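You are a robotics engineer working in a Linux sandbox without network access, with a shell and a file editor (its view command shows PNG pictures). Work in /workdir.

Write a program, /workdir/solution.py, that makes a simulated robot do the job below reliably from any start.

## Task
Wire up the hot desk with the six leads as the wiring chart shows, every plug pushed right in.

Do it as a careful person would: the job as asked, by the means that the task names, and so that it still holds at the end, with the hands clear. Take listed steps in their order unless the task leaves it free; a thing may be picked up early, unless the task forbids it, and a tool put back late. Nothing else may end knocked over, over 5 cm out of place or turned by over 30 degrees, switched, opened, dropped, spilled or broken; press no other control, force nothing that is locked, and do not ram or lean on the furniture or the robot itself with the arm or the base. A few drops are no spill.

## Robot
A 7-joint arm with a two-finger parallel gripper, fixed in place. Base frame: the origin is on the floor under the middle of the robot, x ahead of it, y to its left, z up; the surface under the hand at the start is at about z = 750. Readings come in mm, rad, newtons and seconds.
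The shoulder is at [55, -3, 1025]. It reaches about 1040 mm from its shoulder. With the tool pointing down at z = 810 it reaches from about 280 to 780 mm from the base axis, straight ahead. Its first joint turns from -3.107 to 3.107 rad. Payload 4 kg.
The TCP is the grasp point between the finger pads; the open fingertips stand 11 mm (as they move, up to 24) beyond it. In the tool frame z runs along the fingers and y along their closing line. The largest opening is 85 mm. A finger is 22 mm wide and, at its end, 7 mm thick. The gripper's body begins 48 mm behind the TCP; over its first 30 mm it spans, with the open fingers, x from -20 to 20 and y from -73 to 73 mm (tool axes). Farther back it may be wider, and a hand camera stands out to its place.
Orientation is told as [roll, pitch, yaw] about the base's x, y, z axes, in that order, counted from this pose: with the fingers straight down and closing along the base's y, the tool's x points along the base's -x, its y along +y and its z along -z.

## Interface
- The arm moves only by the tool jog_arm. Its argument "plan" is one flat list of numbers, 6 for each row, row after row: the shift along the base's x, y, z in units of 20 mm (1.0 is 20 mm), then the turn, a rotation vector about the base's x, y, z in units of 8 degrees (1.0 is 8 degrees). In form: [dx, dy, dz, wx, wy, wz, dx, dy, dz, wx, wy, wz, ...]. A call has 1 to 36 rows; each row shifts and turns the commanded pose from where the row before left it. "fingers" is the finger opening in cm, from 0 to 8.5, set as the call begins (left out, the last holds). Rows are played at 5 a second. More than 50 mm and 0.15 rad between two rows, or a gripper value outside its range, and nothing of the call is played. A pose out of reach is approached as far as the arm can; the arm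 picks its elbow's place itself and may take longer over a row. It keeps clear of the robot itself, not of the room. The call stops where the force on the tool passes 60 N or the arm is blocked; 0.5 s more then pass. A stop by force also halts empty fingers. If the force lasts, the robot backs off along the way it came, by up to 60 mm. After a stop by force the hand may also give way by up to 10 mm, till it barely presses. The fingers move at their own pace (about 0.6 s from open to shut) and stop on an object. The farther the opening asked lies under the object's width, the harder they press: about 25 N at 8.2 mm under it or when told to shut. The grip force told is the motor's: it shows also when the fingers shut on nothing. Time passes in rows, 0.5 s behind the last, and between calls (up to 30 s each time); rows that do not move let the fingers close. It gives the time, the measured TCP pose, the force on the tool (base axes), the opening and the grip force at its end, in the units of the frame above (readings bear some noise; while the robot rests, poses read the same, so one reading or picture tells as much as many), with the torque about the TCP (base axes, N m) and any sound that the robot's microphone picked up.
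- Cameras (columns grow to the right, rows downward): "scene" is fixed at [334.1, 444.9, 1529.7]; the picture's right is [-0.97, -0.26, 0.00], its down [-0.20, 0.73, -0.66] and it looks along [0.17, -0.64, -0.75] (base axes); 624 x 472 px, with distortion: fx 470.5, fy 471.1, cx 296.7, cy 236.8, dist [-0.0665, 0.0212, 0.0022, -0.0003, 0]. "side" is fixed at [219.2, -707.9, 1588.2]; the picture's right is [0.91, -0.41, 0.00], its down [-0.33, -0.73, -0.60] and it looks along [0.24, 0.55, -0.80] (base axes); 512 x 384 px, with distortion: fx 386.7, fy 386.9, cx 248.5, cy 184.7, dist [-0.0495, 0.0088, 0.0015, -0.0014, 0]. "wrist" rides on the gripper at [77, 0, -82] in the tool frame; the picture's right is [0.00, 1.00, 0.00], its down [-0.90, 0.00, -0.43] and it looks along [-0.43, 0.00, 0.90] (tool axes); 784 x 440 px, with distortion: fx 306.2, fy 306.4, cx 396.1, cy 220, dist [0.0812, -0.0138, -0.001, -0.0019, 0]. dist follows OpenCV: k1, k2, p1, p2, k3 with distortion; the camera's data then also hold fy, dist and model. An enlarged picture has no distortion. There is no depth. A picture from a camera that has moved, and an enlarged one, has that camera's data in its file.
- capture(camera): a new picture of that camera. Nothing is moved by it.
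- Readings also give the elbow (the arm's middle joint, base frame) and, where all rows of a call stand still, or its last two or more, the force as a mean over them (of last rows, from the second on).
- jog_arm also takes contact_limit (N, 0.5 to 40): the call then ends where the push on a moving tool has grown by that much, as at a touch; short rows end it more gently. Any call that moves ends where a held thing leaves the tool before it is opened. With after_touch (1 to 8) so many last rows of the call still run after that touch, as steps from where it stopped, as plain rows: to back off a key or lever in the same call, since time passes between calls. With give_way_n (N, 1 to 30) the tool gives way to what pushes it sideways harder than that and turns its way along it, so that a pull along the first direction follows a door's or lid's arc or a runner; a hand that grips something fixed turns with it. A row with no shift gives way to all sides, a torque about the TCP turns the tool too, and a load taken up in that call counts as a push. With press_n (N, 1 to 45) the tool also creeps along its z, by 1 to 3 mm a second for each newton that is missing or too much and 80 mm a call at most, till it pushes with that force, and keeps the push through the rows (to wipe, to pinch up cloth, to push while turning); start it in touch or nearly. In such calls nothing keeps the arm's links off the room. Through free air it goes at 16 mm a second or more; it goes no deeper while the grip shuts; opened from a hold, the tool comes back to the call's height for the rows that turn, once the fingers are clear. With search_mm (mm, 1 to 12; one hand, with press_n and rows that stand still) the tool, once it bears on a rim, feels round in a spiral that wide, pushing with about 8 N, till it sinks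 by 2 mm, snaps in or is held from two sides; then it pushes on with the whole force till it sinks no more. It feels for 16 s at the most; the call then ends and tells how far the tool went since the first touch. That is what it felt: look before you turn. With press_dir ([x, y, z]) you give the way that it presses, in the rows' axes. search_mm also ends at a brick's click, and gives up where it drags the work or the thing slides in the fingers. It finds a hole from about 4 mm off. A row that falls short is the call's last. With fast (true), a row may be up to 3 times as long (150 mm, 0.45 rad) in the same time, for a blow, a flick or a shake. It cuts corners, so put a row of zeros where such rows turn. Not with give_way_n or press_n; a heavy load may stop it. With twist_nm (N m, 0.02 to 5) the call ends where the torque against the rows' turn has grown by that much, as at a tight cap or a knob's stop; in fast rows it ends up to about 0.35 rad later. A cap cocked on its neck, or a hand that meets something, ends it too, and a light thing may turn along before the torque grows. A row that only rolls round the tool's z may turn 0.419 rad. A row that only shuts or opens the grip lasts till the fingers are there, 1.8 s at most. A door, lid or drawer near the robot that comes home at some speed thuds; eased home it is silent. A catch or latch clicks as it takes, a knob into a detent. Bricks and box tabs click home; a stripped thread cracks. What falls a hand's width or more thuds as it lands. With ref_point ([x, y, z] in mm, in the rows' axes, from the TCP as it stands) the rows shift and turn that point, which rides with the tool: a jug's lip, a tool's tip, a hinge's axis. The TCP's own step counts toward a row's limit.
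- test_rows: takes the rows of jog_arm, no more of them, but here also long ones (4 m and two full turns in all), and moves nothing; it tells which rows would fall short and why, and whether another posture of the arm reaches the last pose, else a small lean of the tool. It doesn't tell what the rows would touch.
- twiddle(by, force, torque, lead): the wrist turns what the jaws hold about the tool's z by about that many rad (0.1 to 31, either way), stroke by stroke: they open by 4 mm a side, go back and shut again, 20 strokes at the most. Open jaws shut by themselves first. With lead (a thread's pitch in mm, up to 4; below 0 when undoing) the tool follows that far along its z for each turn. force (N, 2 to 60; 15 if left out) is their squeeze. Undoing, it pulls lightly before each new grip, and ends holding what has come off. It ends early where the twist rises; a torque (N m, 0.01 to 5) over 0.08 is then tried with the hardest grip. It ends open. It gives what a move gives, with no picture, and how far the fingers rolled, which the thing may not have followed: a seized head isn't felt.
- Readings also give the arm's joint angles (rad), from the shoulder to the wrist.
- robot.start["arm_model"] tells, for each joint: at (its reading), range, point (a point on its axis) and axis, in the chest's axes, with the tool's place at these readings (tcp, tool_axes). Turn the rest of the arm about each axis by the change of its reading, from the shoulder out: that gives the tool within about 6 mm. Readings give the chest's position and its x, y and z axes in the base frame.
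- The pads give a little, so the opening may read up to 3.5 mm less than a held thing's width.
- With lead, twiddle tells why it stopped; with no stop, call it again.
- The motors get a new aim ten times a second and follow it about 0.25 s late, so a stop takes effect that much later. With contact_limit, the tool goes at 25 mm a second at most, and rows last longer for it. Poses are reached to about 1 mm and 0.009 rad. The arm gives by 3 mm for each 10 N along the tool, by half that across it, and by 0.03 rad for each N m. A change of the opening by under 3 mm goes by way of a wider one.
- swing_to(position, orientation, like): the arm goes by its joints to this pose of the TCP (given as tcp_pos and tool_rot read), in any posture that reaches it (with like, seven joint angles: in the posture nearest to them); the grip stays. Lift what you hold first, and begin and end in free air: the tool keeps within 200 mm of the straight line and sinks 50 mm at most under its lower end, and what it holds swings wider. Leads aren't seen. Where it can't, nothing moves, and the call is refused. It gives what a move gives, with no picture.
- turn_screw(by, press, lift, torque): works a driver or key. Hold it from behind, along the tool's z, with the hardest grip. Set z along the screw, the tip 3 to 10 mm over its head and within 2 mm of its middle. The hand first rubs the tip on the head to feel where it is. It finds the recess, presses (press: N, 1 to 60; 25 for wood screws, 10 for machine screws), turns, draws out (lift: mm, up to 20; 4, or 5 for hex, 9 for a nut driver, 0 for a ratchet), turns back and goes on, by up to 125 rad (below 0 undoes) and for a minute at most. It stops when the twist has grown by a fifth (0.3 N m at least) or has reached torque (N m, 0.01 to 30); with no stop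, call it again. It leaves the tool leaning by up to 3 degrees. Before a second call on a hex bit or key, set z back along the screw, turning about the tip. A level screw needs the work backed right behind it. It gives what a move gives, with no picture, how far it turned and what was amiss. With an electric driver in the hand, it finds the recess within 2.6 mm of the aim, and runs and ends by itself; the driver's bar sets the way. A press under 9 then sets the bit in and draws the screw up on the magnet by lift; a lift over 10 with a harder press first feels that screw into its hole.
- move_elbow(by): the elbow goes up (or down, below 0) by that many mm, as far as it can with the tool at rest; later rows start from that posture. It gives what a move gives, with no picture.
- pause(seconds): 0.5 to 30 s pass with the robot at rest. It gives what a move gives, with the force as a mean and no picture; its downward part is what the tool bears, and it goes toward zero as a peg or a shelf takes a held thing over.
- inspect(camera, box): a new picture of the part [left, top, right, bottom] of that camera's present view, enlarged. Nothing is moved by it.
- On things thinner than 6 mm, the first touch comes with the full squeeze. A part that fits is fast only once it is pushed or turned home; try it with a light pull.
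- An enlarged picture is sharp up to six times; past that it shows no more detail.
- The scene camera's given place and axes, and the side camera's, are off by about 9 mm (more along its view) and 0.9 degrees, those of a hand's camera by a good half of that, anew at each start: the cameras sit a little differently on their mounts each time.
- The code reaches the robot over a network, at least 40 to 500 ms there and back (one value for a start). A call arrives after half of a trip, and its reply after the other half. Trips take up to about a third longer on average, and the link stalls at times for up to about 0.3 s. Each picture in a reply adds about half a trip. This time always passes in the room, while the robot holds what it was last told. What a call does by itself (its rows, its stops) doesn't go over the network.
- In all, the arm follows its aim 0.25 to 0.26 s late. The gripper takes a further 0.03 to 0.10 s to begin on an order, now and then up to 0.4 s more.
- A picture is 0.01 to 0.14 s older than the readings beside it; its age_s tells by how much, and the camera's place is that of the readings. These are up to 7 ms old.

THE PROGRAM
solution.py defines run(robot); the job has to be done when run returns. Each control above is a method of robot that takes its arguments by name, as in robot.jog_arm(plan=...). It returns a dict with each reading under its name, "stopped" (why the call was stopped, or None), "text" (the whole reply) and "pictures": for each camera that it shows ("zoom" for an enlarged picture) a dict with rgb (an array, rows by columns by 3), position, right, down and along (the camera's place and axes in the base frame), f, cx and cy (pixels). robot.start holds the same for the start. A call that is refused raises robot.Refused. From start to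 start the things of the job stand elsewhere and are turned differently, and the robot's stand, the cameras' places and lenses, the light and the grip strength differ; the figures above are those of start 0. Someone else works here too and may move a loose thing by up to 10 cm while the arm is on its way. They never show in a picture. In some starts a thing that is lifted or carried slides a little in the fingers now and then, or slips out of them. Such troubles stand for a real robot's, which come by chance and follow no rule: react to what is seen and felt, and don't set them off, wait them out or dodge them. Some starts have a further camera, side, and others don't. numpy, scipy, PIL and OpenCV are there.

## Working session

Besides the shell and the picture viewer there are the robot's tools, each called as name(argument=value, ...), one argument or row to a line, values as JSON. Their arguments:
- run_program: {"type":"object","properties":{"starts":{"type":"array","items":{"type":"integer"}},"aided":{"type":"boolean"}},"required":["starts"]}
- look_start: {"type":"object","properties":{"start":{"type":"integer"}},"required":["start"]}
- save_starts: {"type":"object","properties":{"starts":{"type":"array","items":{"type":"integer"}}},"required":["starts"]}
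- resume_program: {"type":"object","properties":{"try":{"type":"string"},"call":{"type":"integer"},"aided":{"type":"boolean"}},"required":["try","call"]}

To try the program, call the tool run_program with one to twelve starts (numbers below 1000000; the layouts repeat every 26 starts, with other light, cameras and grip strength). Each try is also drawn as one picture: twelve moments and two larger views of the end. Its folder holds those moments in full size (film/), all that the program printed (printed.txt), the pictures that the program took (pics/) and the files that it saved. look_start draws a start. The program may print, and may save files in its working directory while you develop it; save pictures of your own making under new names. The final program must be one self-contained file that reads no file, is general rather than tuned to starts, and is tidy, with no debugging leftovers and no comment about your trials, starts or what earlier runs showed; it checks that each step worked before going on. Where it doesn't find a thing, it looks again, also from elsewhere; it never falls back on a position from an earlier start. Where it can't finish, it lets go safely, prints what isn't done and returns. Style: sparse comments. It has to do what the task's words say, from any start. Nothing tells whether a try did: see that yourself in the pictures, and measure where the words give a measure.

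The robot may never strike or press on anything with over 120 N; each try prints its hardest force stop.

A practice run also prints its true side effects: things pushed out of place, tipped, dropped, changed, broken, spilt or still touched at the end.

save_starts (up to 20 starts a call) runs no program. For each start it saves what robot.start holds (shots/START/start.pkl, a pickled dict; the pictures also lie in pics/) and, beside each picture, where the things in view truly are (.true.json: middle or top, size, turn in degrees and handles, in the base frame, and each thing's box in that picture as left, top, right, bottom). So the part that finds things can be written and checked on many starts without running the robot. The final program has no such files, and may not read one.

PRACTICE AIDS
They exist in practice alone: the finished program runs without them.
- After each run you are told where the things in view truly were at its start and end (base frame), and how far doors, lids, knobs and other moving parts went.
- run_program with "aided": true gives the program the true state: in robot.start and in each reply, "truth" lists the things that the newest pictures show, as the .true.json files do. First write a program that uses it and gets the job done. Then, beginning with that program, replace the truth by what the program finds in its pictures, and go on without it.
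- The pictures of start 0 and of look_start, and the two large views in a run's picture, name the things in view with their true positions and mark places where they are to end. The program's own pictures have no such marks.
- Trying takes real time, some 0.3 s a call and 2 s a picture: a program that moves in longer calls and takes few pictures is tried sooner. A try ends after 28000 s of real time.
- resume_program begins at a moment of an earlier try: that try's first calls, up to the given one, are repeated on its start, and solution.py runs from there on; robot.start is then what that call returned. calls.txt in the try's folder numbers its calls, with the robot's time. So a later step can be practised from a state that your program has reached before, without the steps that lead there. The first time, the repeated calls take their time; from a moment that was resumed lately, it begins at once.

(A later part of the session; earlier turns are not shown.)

View /workdir/v/scene0.png

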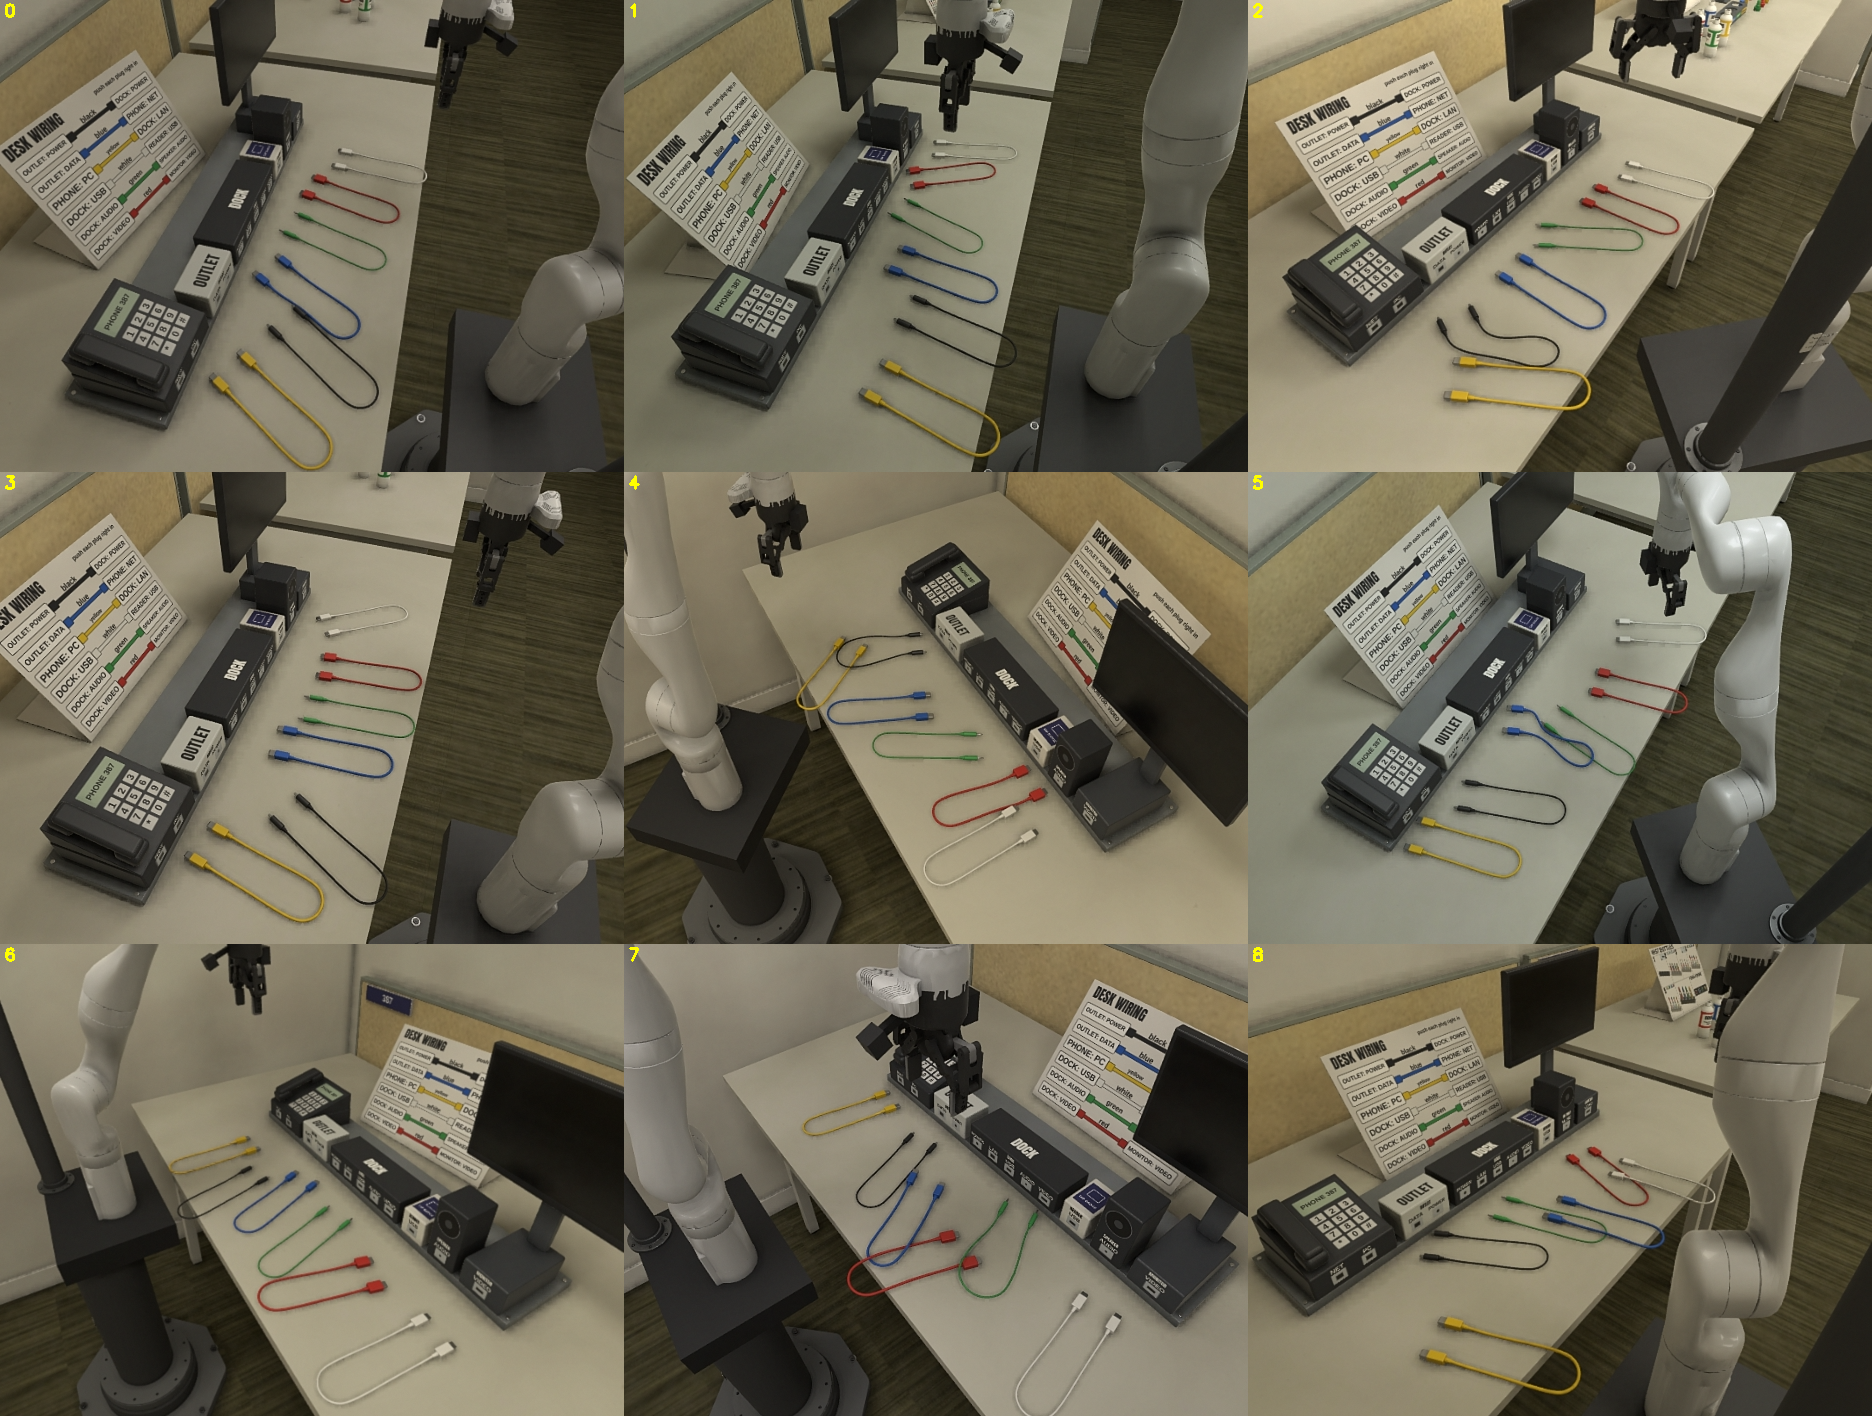

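View /workdir/v/wrist0.png

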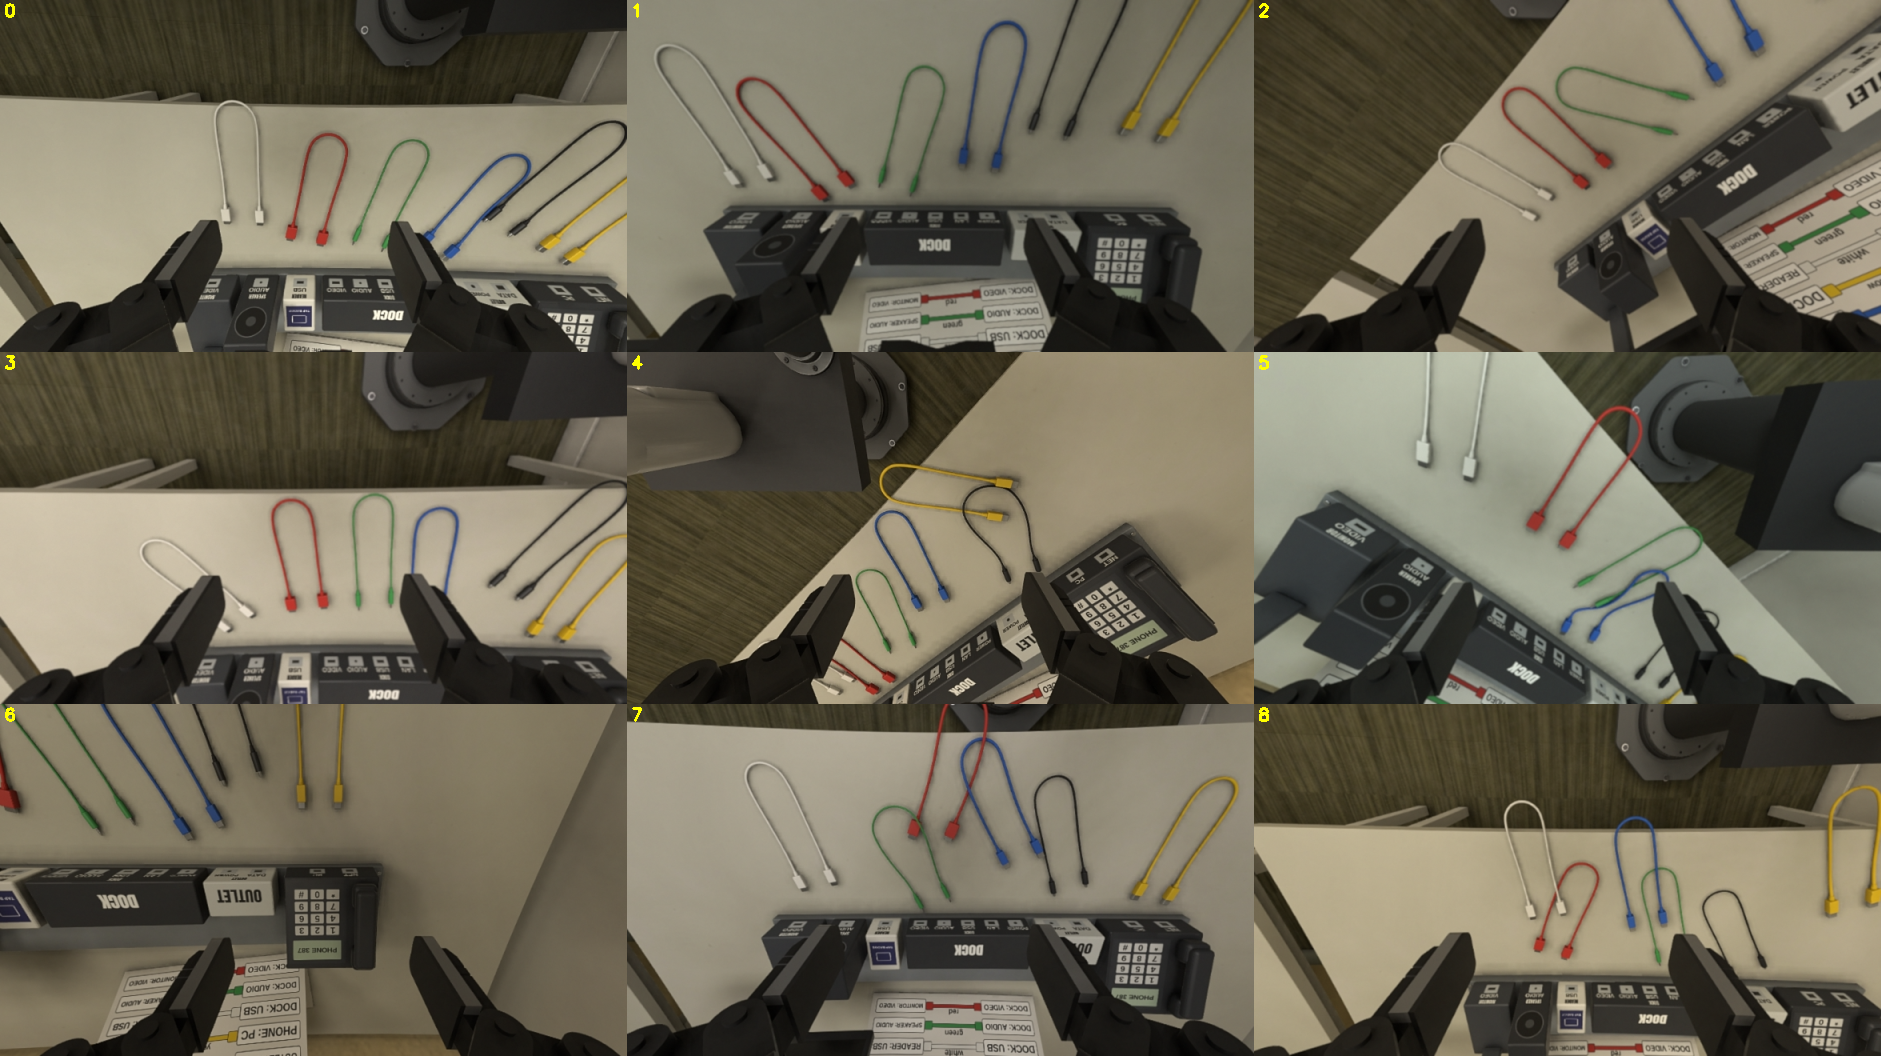

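View /workdir/v/scene9.png

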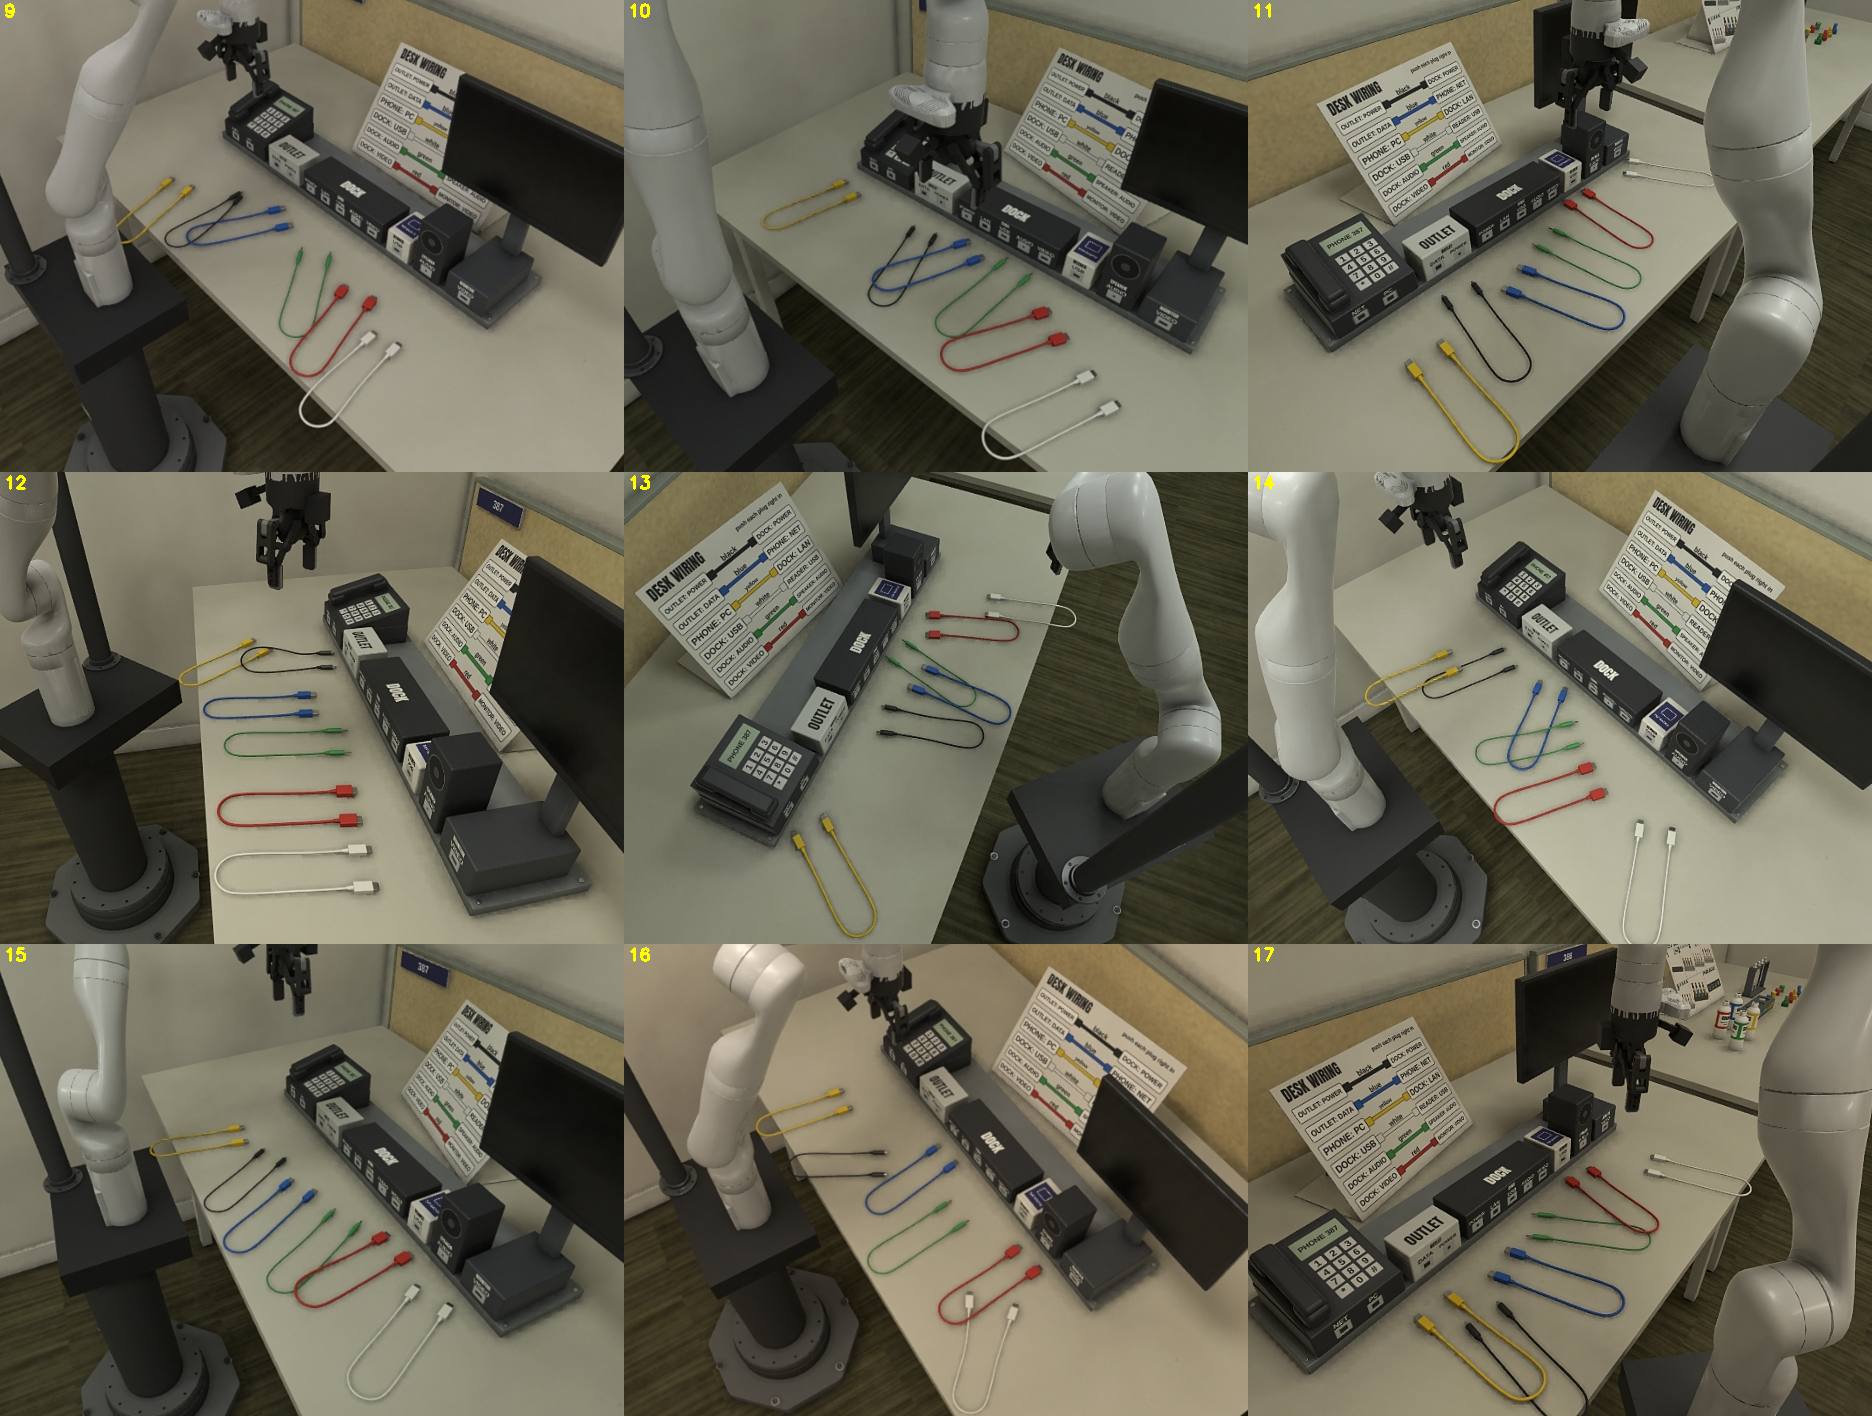

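View /workdir/v/scene18.png

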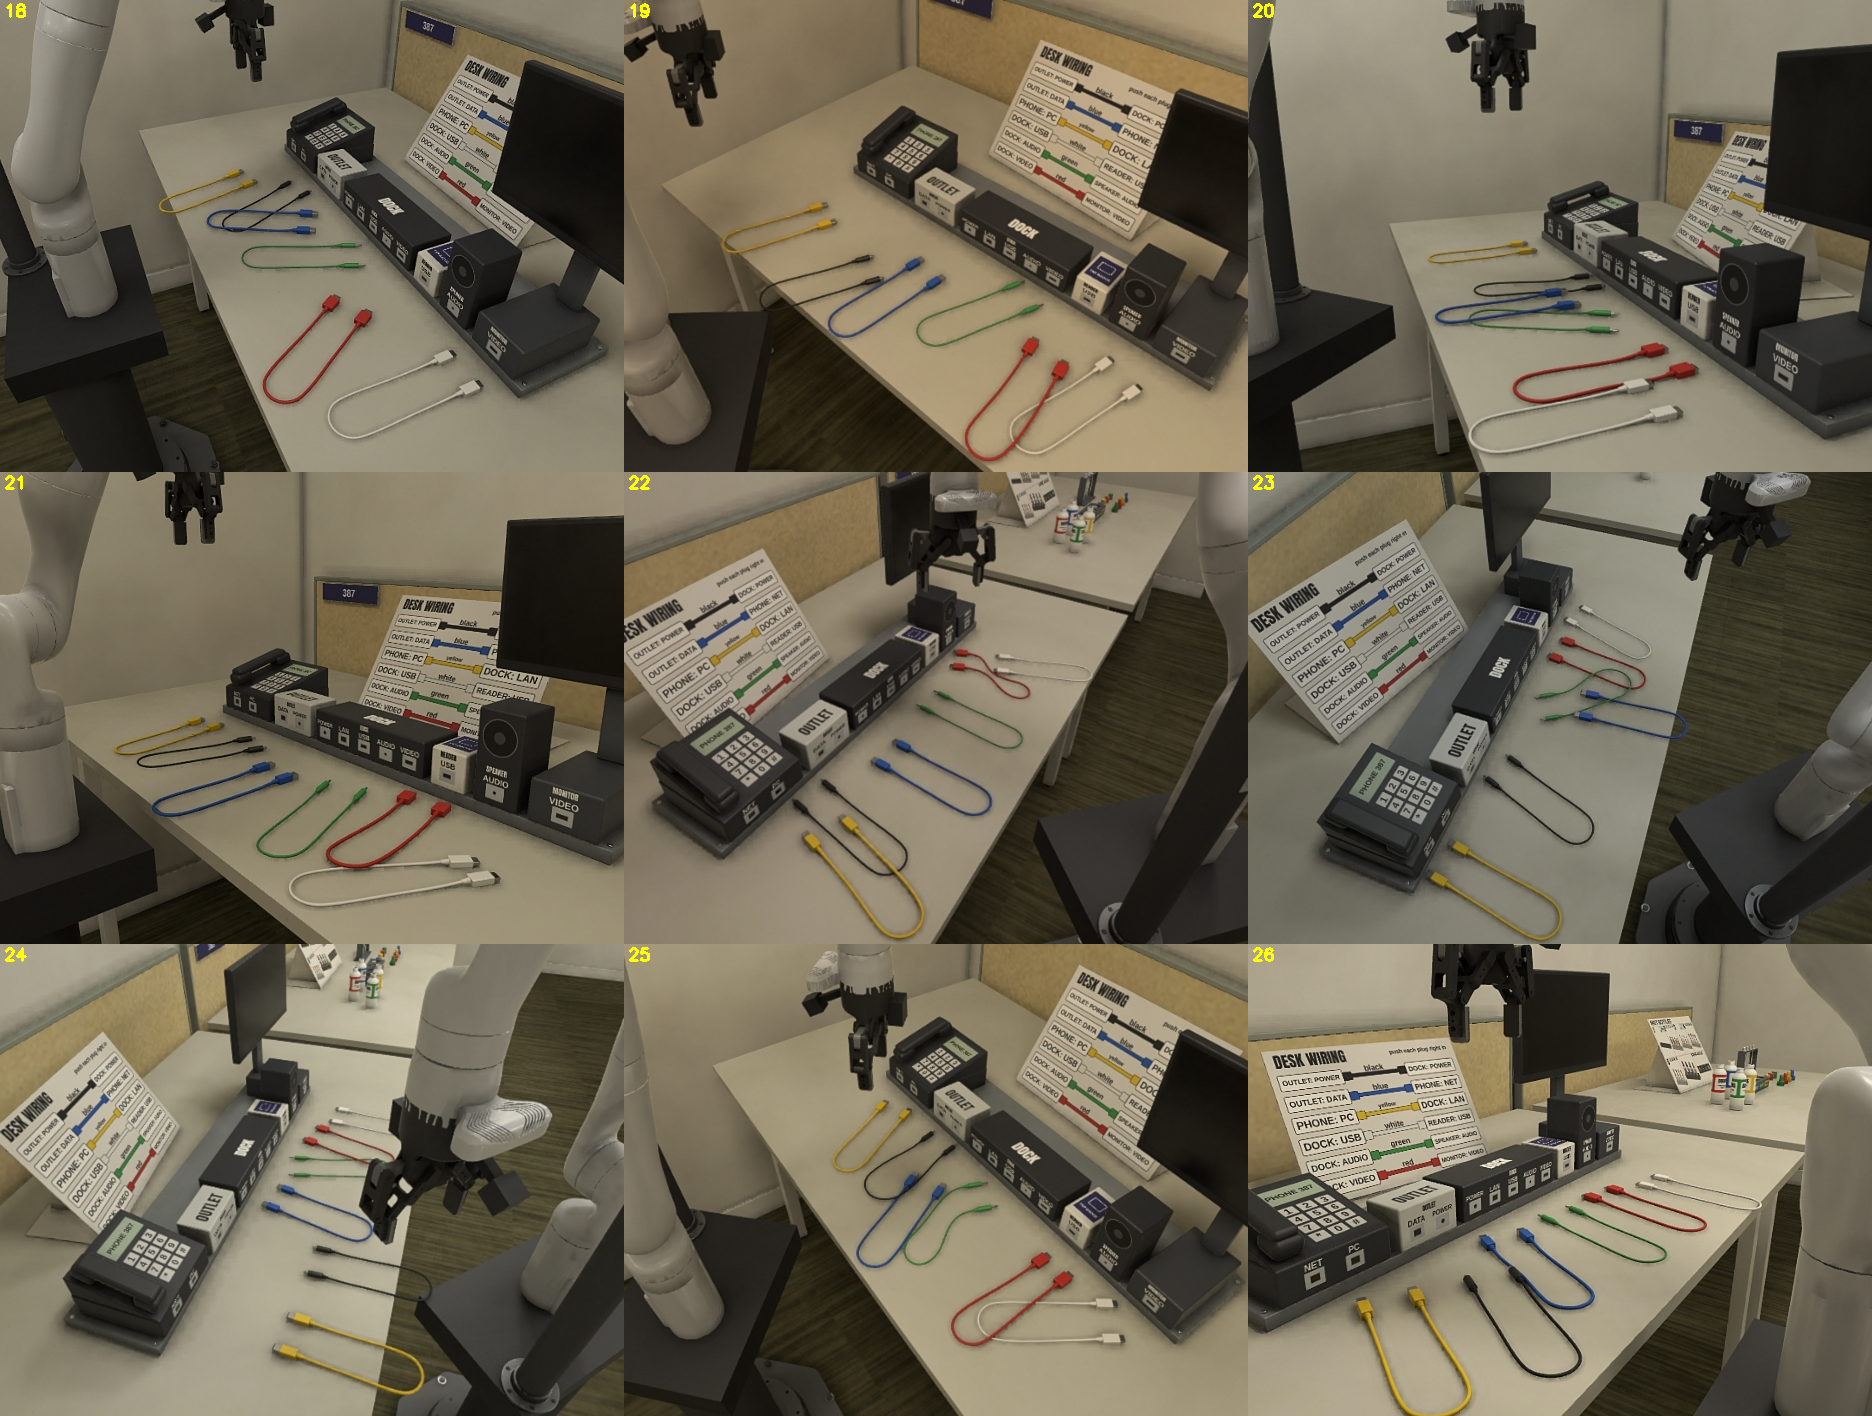

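```bash
cd /workdir; python3 -c "
import pickle, json, numpy as np
np.set_printoptions(precision=2,suppress=True,linewidth=200)
names=set()
for i in range(32):
    d=pickle.load(open(f'shots/{i}/start.pkl','rb'))
    print(i,d['tcp_pos'],d['tool_rot'],d['chest position'],'J',d['joint angles'],[ (c,d[c]['rgb'].shape[:2],d[c]['f']) for c in ('scene','side','wrist') if c in d])
    for c in ('scene','side','wrist'):
        try:
            for t in json.load(open(f'shots/{i}/pics/000_{c}.true.json'))['things']: names.add((t['name'],tuple(t.get('size',[]))))
        except Exception as e: print(e)
print(sorted(names))
print(d.keys())
"
```

```text
0 [270.9, -371.6, 1067.5] [0.0, 0.0, 0.0] [0.2, 0.1, 1024.8] J [-1.052, 0.283, 0.007, 1.454, -0.002, 1.405, -2.082] []
1 [411.5, -205.1, 1095.9] [0.0, 0.0, 0.0] [0.1, -0.1, 1024.8] J [-0.037, 0.246, 0.658, 1.457, -0.15, 1.489, -2.45] []
2 [430.7, 160.8, 1128.0] [0.0, 0.0, 0.0] [-0.0, -0.0, 1024.9] J [-0.075, 0.276, -0.67, 1.333, 0.171, 1.588, 2.569] []
3 [217.2, -405.2, 1051.4] [0.0, 0.0, 0.0] [0.1, -0.1, 1024.9] J [-1.168, 0.305, 0.049, 1.473, -0.016, 1.363, -1.923] []
4 [111.3, 359.4, 1092.6] [0.0, 0.0, 0.0] [-0.2, -0.0, 1024.8] J [1.422, 0.122, -0.002, 1.578, 0.0, 1.442, 1.717] []
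5 [14.0, -459.8, 1049.2] [0.0, 0.0, 0.0] [0.1, 0.0, 1024.8] J [-1.438, 0.377, 0.354, 1.395, -0.131, 1.393, -1.349] []
6 [456.1, 58.3, 1129.1] [0.0, -0.002, 0.0] [0.1, -0.1, 1024.7] J [2.354, -0.525, 1.609, 1.389, 0.531, 1.709, 2.482] []
7 [374.9, -229.3, 1140.9] [0.0, 0.0, -0.001] [-0.1, 0.1, 1024.8] J [-0.342, 0.18, 0.37, 1.363, -0.065, 1.611, -2.438] []
8 [221.4, -397.0, 1115.7] [0.0, 0.0, 0.0] [0.1, -0.1, 1024.8] J [-0.92, 0.278, 0.379, 1.323, -0.101, 1.56, -1.855] []
9 [458.7, 27.7, 1062.9] [0.0, 0.0, 0.0] [-0.0, -0.0, 1024.9] J [-0.745, 0.475, -1.253, 1.525, 0.452, 1.468, 2.62] []
10 [358.9, -216.6, 1085.3] [0.0, 0.0, 0.0] [0.1, -0.2, 1024.8] J [-0.251, 0.138, 0.447, 1.592, -0.061, 1.424, -2.438] []
11 [477.6, -171.7, 1066.3] [0.0, -0.002, 0.0] [0.1, 0.2, 1024.7] J [0.131, 0.396, 0.799, 1.398, -0.283, 1.463, -2.484] []
12 [510.7, 185.4, 1092.8] [0.0, 0.0, 0.0] [0.0, -0.0, 1025.0] J [0.007, 0.508, -0.698, 1.148, 0.318, 1.59, 2.51] []
13 [459.2, -28.6, 1032.2] [0.0, -0.002, 0.002] [-0.1, -0.0, 1024.9] J [0.878, 0.627, 1.604, 1.66, -0.627, 1.518, -2.368] []
14 [438.7, 137.8, 1117.4] [0.0, -0.002, 0.0] [-0.1, 0.1, 1024.7] J [-0.295, 0.328, -0.923, 1.367, 0.26, 1.571, 2.539] []
15 [445.3, -16.5, 1135.6] [0.0, -0.002, 0.0] [-0.1, -0.0, 1024.7] J [0.939, 0.545, 1.724, 1.414, -0.552, 1.784, -2.461] []
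16 [457.3, 47.9, 1069.1] [0.0, 0.0, 0.0] [-0.1, -0.1, 1024.8] J [-0.668, 0.436, -1.185, 1.51, 0.405, 1.468, 2.616] []
17 [110.9, -446.4, 1038.4] [0.0, 0.0, 0.0] [-0.1, -0.2, 1024.9] J [-1.454, 0.347, 0.01, 1.457, -0.003, 1.337, -1.677] []
18 [457.2, 204.3, 1049.4] [0.0, 0.0, 0.0] [0.1, -0.0, 1024.8] J [-0.024, 0.438, -0.771, 1.417, 0.304, 1.408, 2.393] []
19 [92.3, 364.6, 1092.3] [0.0, 0.0, 0.0] [0.0, 0.1, 1024.7] J [1.456, 0.131, -0.026, 1.569, 0.003, 1.443, 1.66] []
20 [351.3, 296.9, 1087.3] [0.0, 0.0, 0.0] [0.0, 0.1, 1024.8] J [0.777, 0.25, -0.019, 1.436, 0.005, 1.457, 2.346] []
21 [366.3, 86.0, 1140.9] [0.0, 0.0, 0.0] [-0.0, 0.0, 1024.9] J [2.124, -0.464, 1.25, 1.573, 0.443, 1.71, 2.297] []
22 [448.8, 306.3, 1061.7] [0.0, 0.0, 0.0] [-0.1, -0.0, 1024.8] J [0.604, 0.452, -0.101, 1.225, 0.044, 1.466, 2.442] []
23 [361.4, 104.2, 1141.0] [0.0, 0.0, 0.0] [-0.1, 0.0, 1024.8] J [2.07, -0.321, 1.34, 1.573, 0.312, 1.642, 2.424] []
24 [69.3, 369.7, 1106.1] [0.0, 0.0, 0.0] [-0.2, 0.1, 1024.9] J [1.513, 0.136, -0.033, 1.518, 0.005, 1.487, 1.595] []
25 [314.9, 302.5, 1066.2] [0.0, 0.0, 0.0] [0.1, 0.0, 1024.8] J [0.878, 0.208, 0.016, 1.557, -0.003, 1.377, 2.279] []
26 [460.0, 11.5, 1079.4] [0.0, -0.002, -0.002] [-0.2, 0.0, 1024.7] J [-0.827, 0.618, -1.52, 1.48, 0.618, 1.613, 2.491] []
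27 [280.6, -341.0, 1079.4] [0.0, 0.0, 0.0] [0.1, 0.1, 1024.7] J [-0.998, 0.229, 0.003, 1.489, 0.0, 1.426, -2.142] []
28 [377.2, 262.8, 1139.3] [0.0, 0.0, 0.0] [-0.0, 0.1, 1024.8] J [0.654, 0.236, -0.045, 1.288, 0.01, 1.618, 2.443] []
29 [450.9, 90.0, 1062.8] [0.0, 0.0, 0.0] [-0.1, -0.2, 1024.9] J [-0.531, 0.414, -1.112, 1.524, 0.372, 1.435, 2.545] []
30 [140.3, 349.0, 1088.8] [0.001, 0.0, 0.0] [0.1, 0.0, 1024.9] J [1.335, 0.112, -0.005, 1.602, 0.0, 1.428, 1.801] []
31 [29.2, -375.0, 1104.9] [0.0, 0.0, 0.0] [-0.1, 0.1, 1024.8] J [-1.648, 0.15, 0.012, 1.504, -0.002, 1.487, -1.484] []
[('black lead', ()), ('black plug', (12.0, 12.0, 48.0)), ('blue lead', ()), ('blue plug', (14.0, 12.0, 51.0)), ('green lead', ()), ('green plug', (10.0, 10.0, 52.0)), ('red lead', ()), ('white lead', ()), ('white plug', (16.0, 10.0, 47.0)), ('yellow lead', ()), ('yellow plug', (14.0, 12.0, 51.0))]
dict_keys(['stopped', 'text', 't', 'tcp_pos', 'tool_rot', 'contact_force', 'torque', 'opening', 'grasp_force', 'joint angles', 'elbow', 'chest position', 'chest axes', 'pictures', 'arm_model'])
```

```bash
cd /workdir; cat > solution.py <<'E'
import numpy as np, pickle, time
from scipy.spatial.transform import Rotation as Rot
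R0=np.diag([-1.,1,-1])
def pose(r): return np.array(r['tcp_pos'],float), Rot.from_euler('xyz',r['tool_rot']).as_matrix()@R0
def ori(yaw,tilt=0): return Rot.from_euler('xyz',[0,-np.radians(tilt),np.radians(yaw)]).as_matrix()@R0
class A:
    def __init__(s,robot): s.r=robot; s.last=robot.start; s.log=[]
    def go(s,p,R,**k):
        p0,Ra=pose(s.last)
        d=np.array(p)-p0; w=Rot.from_matrix(R@Ra.T).as_rotvec()
        n=int(max(1,np.ceil(np.linalg.norm(d)/40),np.ceil(np.linalg.norm(w)/0.12)))
        row=list(d/n/20)+list(np.degrees(w)/n/8)
        t=time.time()
        s.last=s.r.jog_arm(plan=[float(x) for x in row*n],**k)
        print('go',p,n,'real',round(time.time()-t,1),list(s.last.get('pictures',{})),s.last['text'].replace('\n',' | '))
    def cap(s,c,box=None):
        t=time.time()
        r=s.r.capture(camera=c) if box is None else s.r.inspect(camera=c,box=box)
        print('cap',c,box,round(time.time()-t,1),list(r.keys()),{k:{a:(b.shape if a=='rgb' else b) for a,b in v.items()} for k,v in r['pictures'].items()},r['text'].replace('\n',' | '))
        s.log.append((s.last['tcp_pos'],s.last['tool_rot'],r['pictures']))
def run(robot):
    a=A(robot)
    print([m for m in dir(robot) if not m.startswith('_')])
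    a.cap('scene',[390,0,560,128])
    a.go([480,-400,900],ori(0,15))
    a.cap('wrist'); a.cap('scene'); a.cap('side')
    for y in (-430,-300,-170,-40,90):
        a.go([520,y,830],ori(0,20))
        a.cap('wrist')
        a.cap('wrist',[262,220,522,400])
    a.cap('scene')
    a.go([520,90,830],ori(0,20),fingers=0)
    a.go([520,90,830],ori(0,20),fingers=0)
    a.cap('wrist')
    a.cap('scene',[150,150,400,400])
    pickle.dump(a.log,open('log.pkl','wb'))
E
```

```text
(no output)
```

run_program(
  starts=[0],
  aided=true,
)

```text
start 0: the program ran to its end; ended at 20 s after 25 calls; force stops 0; side effects: none; picture: runs/003_start0/film.png
truly, at the start (base frame, mm): black lead middle [368.0, 60.0, 752.0]; black plug middle [490.0, 22.0, 756.0], turned -122.0 degrees; black plug middle [457.0, -32.0, 756.0], turned -122.0 degrees; blue lead middle [424.0, -58.0, 753.0]; blue plug middle [552.0, -88.0, 756.0], turned -120.0 degrees; blue plug middle [520.0, -144.0, 756.0], turned -120.0 degrees; yellow lead middle [426.0, 177.0, 753.0]; yellow plug middle [551.0, 145.0, 756.0], turned -119.0 degrees; yellow plug middle [521.0, 89.0, 756.0], turned -119.0 degrees; white lead middle [344.0, -503.0, 752.0]; white plug middle [470.0, -477.0, 755.0], turned -93.0 degrees; white plug middle [466.0, -541.0, 755.0], turned -93.0 degrees; green lead middle [402.0, -219.0, 752.0]; green plug middle [533.0, -222.0, 755.0], turned -105.0 degrees; green plug middle [516.0, -284.0, 755.0], turned -105.0 degrees; red lead middle [393.0, -359.0, 753.0]
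truly, at the end (base frame, mm): black lead middle [368.0, 60.0, 752.0]; black plug middle [490.0, 22.0, 756.0], turned -122.0 degrees; black plug middle [457.0, -32.0, 756.0], turned -122.0 degrees; blue lead middle [424.0, -58.0, 753.0]; blue plug middle [552.0, -88.0, 756.0], turned -120.0 degrees; yellow lead middle [426.0, 177.0, 753.0]; yellow plug middle [551.0, 145.0, 756.0], turned -119.0 degrees; yellow plug middle [521.0, 89.0, 756.0], turned -119.0 degrees; white lead middle [344.0, -503.0, 752.0]; white plug middle [470.0, -477.0, 755.0], turned -93.0 degrees; white plug middle [466.0, -541.0, 755.0], turned -93.0 degrees; green lead middle [402.0, -219.0, 752.0]; red lead middle [393.0, -359.0, 753.0]; red plug middle [521.0, -354.0, 756.0], turned -102.0 degrees; red plug middle [508.0, -416.0, 756.0], turned -102.0 degrees
ay([0.0018, 1.    , 0.0014]), 'down': array([ 0.7001, -0.0023,  0.714 ]), 'along': array([ 7.140e-01, -4.000e-04, -7.001e-01]), 'f': 772.7, 'cx': 401.1, 'cy': -0.1, 'age_s': 0.041, 'rgb': (443, 784, 3)}} 2.52 times; it has an f, cx and cy of its own
cap scene None 1.5 ['stopped', 'text', 'taken', 'truth', 'pictures'] {'scene': {'position': array([ 334.1,  444.9, 1529.7]), 'right': array([-0.9659, -0.2591,  0.    ]), 'down': array([-0.195 ,  0.7271, -0.6583]), 'along': array([ 0.1706, -0.6358, -0.7528]), 'f': 470.5, 'cx': 296.7, 'cy': 236.8, 'fy': 471.1, 'dist': array([-0.0665,  0.0212,  0.0022, -0.0003,  0.    ]), 'model': 'radial', 'age_s': 0.047, 'rgb': (472, 624, 3)}} taken
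go [520, 90, 830] 1 real 1.3 [] t: 18.1 | tcp_pos: [520.5, 89.6, 830.1] | tool_rot: [0.0, -0.351, 0.005] | contact_force: [-0.8, -0.2, 1.0] | torque: [0.0, 0.02, -0.01] | opening: 0.0 | grasp_force: 19.4 | joint angles: [0.569, 0.534, 0.443, 2.112, -0.668, 0.241, -2.728] | elbow: [248.3, 111.2, 1384.6] | joints allow a turn about the tool's z of: [0.873, -6.283] | chest position: [0.2, 0.1, 1024.8] | chest axes: [[1.0, 0.0, 0.0], [0.0, 1.0, 0.0], [0.0, 0.0, 1.0]]
go [520, 90, 830] 1 real 0.9 [] t: 19.2 | tcp_pos: [520.5, 89.7, 830.3] | tool_rot: [-0.002, -0.342, -0.004] | contact_force: [-0.6, -0.2, 0.2] | torque: [0.04, -0.01, -0.01] | opening: 0.0 | grasp_force: 19.9 | joint angles: [0.59, 0.539, 0.469, 2.103, -0.661, 0.262, -2.747] | elbow: [245.4, 117.0, 1386.9] | joints allow a turn about the tool's z of: [0.873, -6.283] | chest position: [0.2, 0.1, 1024.8] | chest axes: [[1.0, 0.0, 0.0], [0.0, 1.0, 0.0], [0.0, 0.0, 1.0]]
cap wrist None 1.6 ['stopped', 'text', 'taken', 'truth', 'pictures'] {'wrist': {'position': array([420.4,  90.8, 880.3]), 'right': array([ 3.7e-03,  1.0e+00, -9.0e-04]), 'down': array([ 0.7057, -0.002 ,  0.7085]), 'along': array([ 0.7085, -0.0033, -0.7057]), 'f': 306.2, 'cx': 396.1, 'cy': 220.0, 'fy': 306.4, 'dist': array([ 0.0812, -0.0138, -0.001 , -0.0019,  0.    ]), 'model': 'radial', 'age_s': 0.037, 'rgb': (440, 784, 3)}} taken
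cap scene [150, 150, 400, 400] 1.5 ['stopped', 'text', '1.87 times; it has an f, cx and cy of its own', 'truth', 'pictures'] {'zoom': {'position': array([ 334.1,  444.9, 1529.7]), 'right': array([-0.9659, -0.2591,  0.    ]), 'down': array([-0.195 ,  0.7271, -0.6583]), 'along': array([ 0.1706, -0.6358, -0.7528]), 'f': 878.4, 'cx': 353.1, 'cy': 163.5, 'age_s': 0.053, 'rgb': (471, 624, 3)}} 1.87 times; it has an f, cx and cy of its own
```

```bash
cd /workdir; ls -R runs/003_start0 | head -80; grep '^go' runs/003_start0/printed.txt | cut -c1-420; head -1 runs/003_start0/printed.txt; cat runs/003_start0/calls.txt | cut -c1-150 | head -8
```

```text
runs/003_start0:
calls.txt
film
film.png
log.pkl
pics
printed.txt
solution.py

runs/003_start0/film:
00_0s.png
01_0s.png
02_4s.png
03_4s.png
04_9s.png
05_9s.png
06_14s.png
07_14s.png
08_17s.png
09_17s.png
10_20s.png
11_20s.png

runs/003_start0/pics:
000_scene.json
000_scene.png
000_side.json
000_side.png
000_wrist.json
000_wrist.png
001_zoom.json
001_zoom.png
003_wrist.json
003_wrist.png
004_scene.json
004_scene.png
005_side.json
005_side.png
007_wrist.json
007_wrist.png
008_zoom.json
008_zoom.png
010_wrist.json
010_wrist.png
012_zoom.json
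012_zoom.png
014_wrist.json
014_wrist.png
015_zoom.json
015_zoom.png
017_wrist.json
017_wrist.png
018_zoom.json
018_zoom.png
021_wrist.json
021_wrist.png
022_zoom.json
022_zoom.png
023_scene.json
023_scene.png
026_wrist.json
026_wrist.png
027_zoom.json
027_zoom.png
go [480, -400, 900] 7 real 1.5 [] t: 3.2 | tcp_pos: [479.9, -402.0, 901.2] | tool_rot: [-0.002, -0.262, 0.0] | contact_force: [0.9, -0.4, -0.3] | torque: [0.03, -0.01, 0.0] | opening: 85.1 | grasp_force: 0.1 | joint angles: [-0.92, 0.654, -0.082, 1.45, -0.19, 0.873, -2.173] | elbow: [210.8, -205.0, 1358.6] | joints allow a turn about the tool's z of: [1.396, -6.109] | chest position: [0.2, 0.1, 1024.8] | chest axes: 
go [520, -430, 830] 3 real 1.1 [] t: 6.2 | tcp_pos: [520.1, -428.2, 828.6] | tool_rot: [0.002, -0.347, 0.002] | contact_force: [-0.2, 0.5, 0.6] | torque: [0.02, -0.01, 0.03] | opening: 85.1 | grasp_force: 0.1 | joint angles: [-0.967, 0.831, -0.155, 1.403, -0.234, 0.703, -2.101] | elbow: [229.5, -257.0, 1307.8] | joints allow a turn about the tool's z of: [1.396, -6.109] | chest position: [0.2, 0.1, 1024.8] | chest ax
go [520, -300, 830] 4 real 1.0 [] t: 8.5 | tcp_pos: [521.6, -299.5, 830.8] | tool_rot: [0.0, -0.349, 0.0] | contact_force: [-0.2, 0.5, 0.5] | torque: [-0.05, 0.01, -0.02] | opening: 85.1 | grasp_force: 0.2 | joint angles: [-0.796, 0.667, -0.14, 1.758, -0.3, 0.469, -2.196] | elbow: [239.4, -188.7, 1355.5] | joints allow a turn about the tool's z of: [1.396, -6.283] | chest position: [0.2, 0.1, 1024.8] | chest axes: [[
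go [520, -170, 830] 4 real 1.1 [] t: 11.4 | tcp_pos: [520.2, -170.0, 830.5] | tool_rot: [0.0, -0.351, -0.002] | contact_force: [0.7, -0.1, -0.6] | torque: [0.01, 0.0, -0.04] | opening: 85.1 | grasp_force: 0.0 | joint angles: [-0.531, 0.555, -0.11, 2.007, -0.335, 0.279, -2.389] | elbow: [247.2, -118.8, 1380.9] | joints allow a turn about the tool's z of: [1.396, -6.283] | chest position: [0.2, 0.1, 1024.8] | chest axe
go [520, -40, 830] 4 real 0.9 [] t: 13.6 | tcp_pos: [519.5, -40.3, 828.8] | tool_rot: [0.0, -0.351, -0.002] | contact_force: [-0.2, 1.1, -0.6] | torque: [-0.01, -0.02, 0.0] | opening: 85.1 | grasp_force: 0.1 | joint angles: [-0.066, 0.499, 0.066, 2.135, -0.419, 0.175, -2.625] | elbow: [262.0, -16.5, 1393.6] | joints allow a turn about the tool's z of: [1.222, -6.283] | chest position: [0.2, 0.1, 1024.8] | chest axes:
go [520, 90, 830] 4 real 1.0 [] t: 15.8 | tcp_pos: [519.2, 88.5, 829.9] | tool_rot: [0.0, -0.349, -0.002] | contact_force: [0.3, 0.4, 0.0] | torque: [-0.01, -0.02, -0.02] | opening: 85.1 | grasp_force: 0.2 | joint angles: [0.574, 0.534, 0.45, 2.115, -0.668, 0.241, -2.735] | elbow: [245.3, 110.9, 1385.6] | joints allow a turn about the tool's z of: [0.873, -6.283] | chest position: [0.2, 0.1, 1024.8] | chest axes: [[1
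go [520, 90, 830] 1 real 1.3 [] t: 18.1 | tcp_pos: [520.5, 89.6, 830.1] | tool_rot: [0.0, -0.351, 0.005] | contact_force: [-0.8, -0.2, 1.0] | torque: [0.0, 0.02, -0.01] | opening: 0.0 | grasp_force: 19.4 | joint angles: [0.569, 0.534, 0.443, 2.112, -0.668, 0.241, -2.728] | elbow: [248.3, 111.2, 1384.6] | joints allow a turn about the tool's z of: [0.873, -6.283] | chest position: [0.2, 0.1, 1024.8] | chest axes: [[1.
go [520, 90, 830] 1 real 0.9 [] t: 19.2 | tcp_pos: [520.5, 89.7, 830.3] | tool_rot: [-0.002, -0.342, -0.004] | contact_force: [-0.6, -0.2, 0.2] | torque: [0.04, -0.01, -0.01] | opening: 0.0 | grasp_force: 19.9 | joint angles: [0.59, 0.539, 0.469, 2.103, -0.661, 0.262, -2.747] | elbow: [245.4, 117.0, 1386.9] | joints allow a turn about the tool's z of: [0.873, -6.283] | chest position: [0.2, 0.1, 1024.8] | chest axes:
['Refused', 'start']
1 0.2 s inspect
2 3.2 s jog_arm
3 3.4 s capture
4 3.7 s capture
5 4.0 s capture
6 6.2 s jog_arm
7 6.4 s capture
8 6.7 s inspect
```

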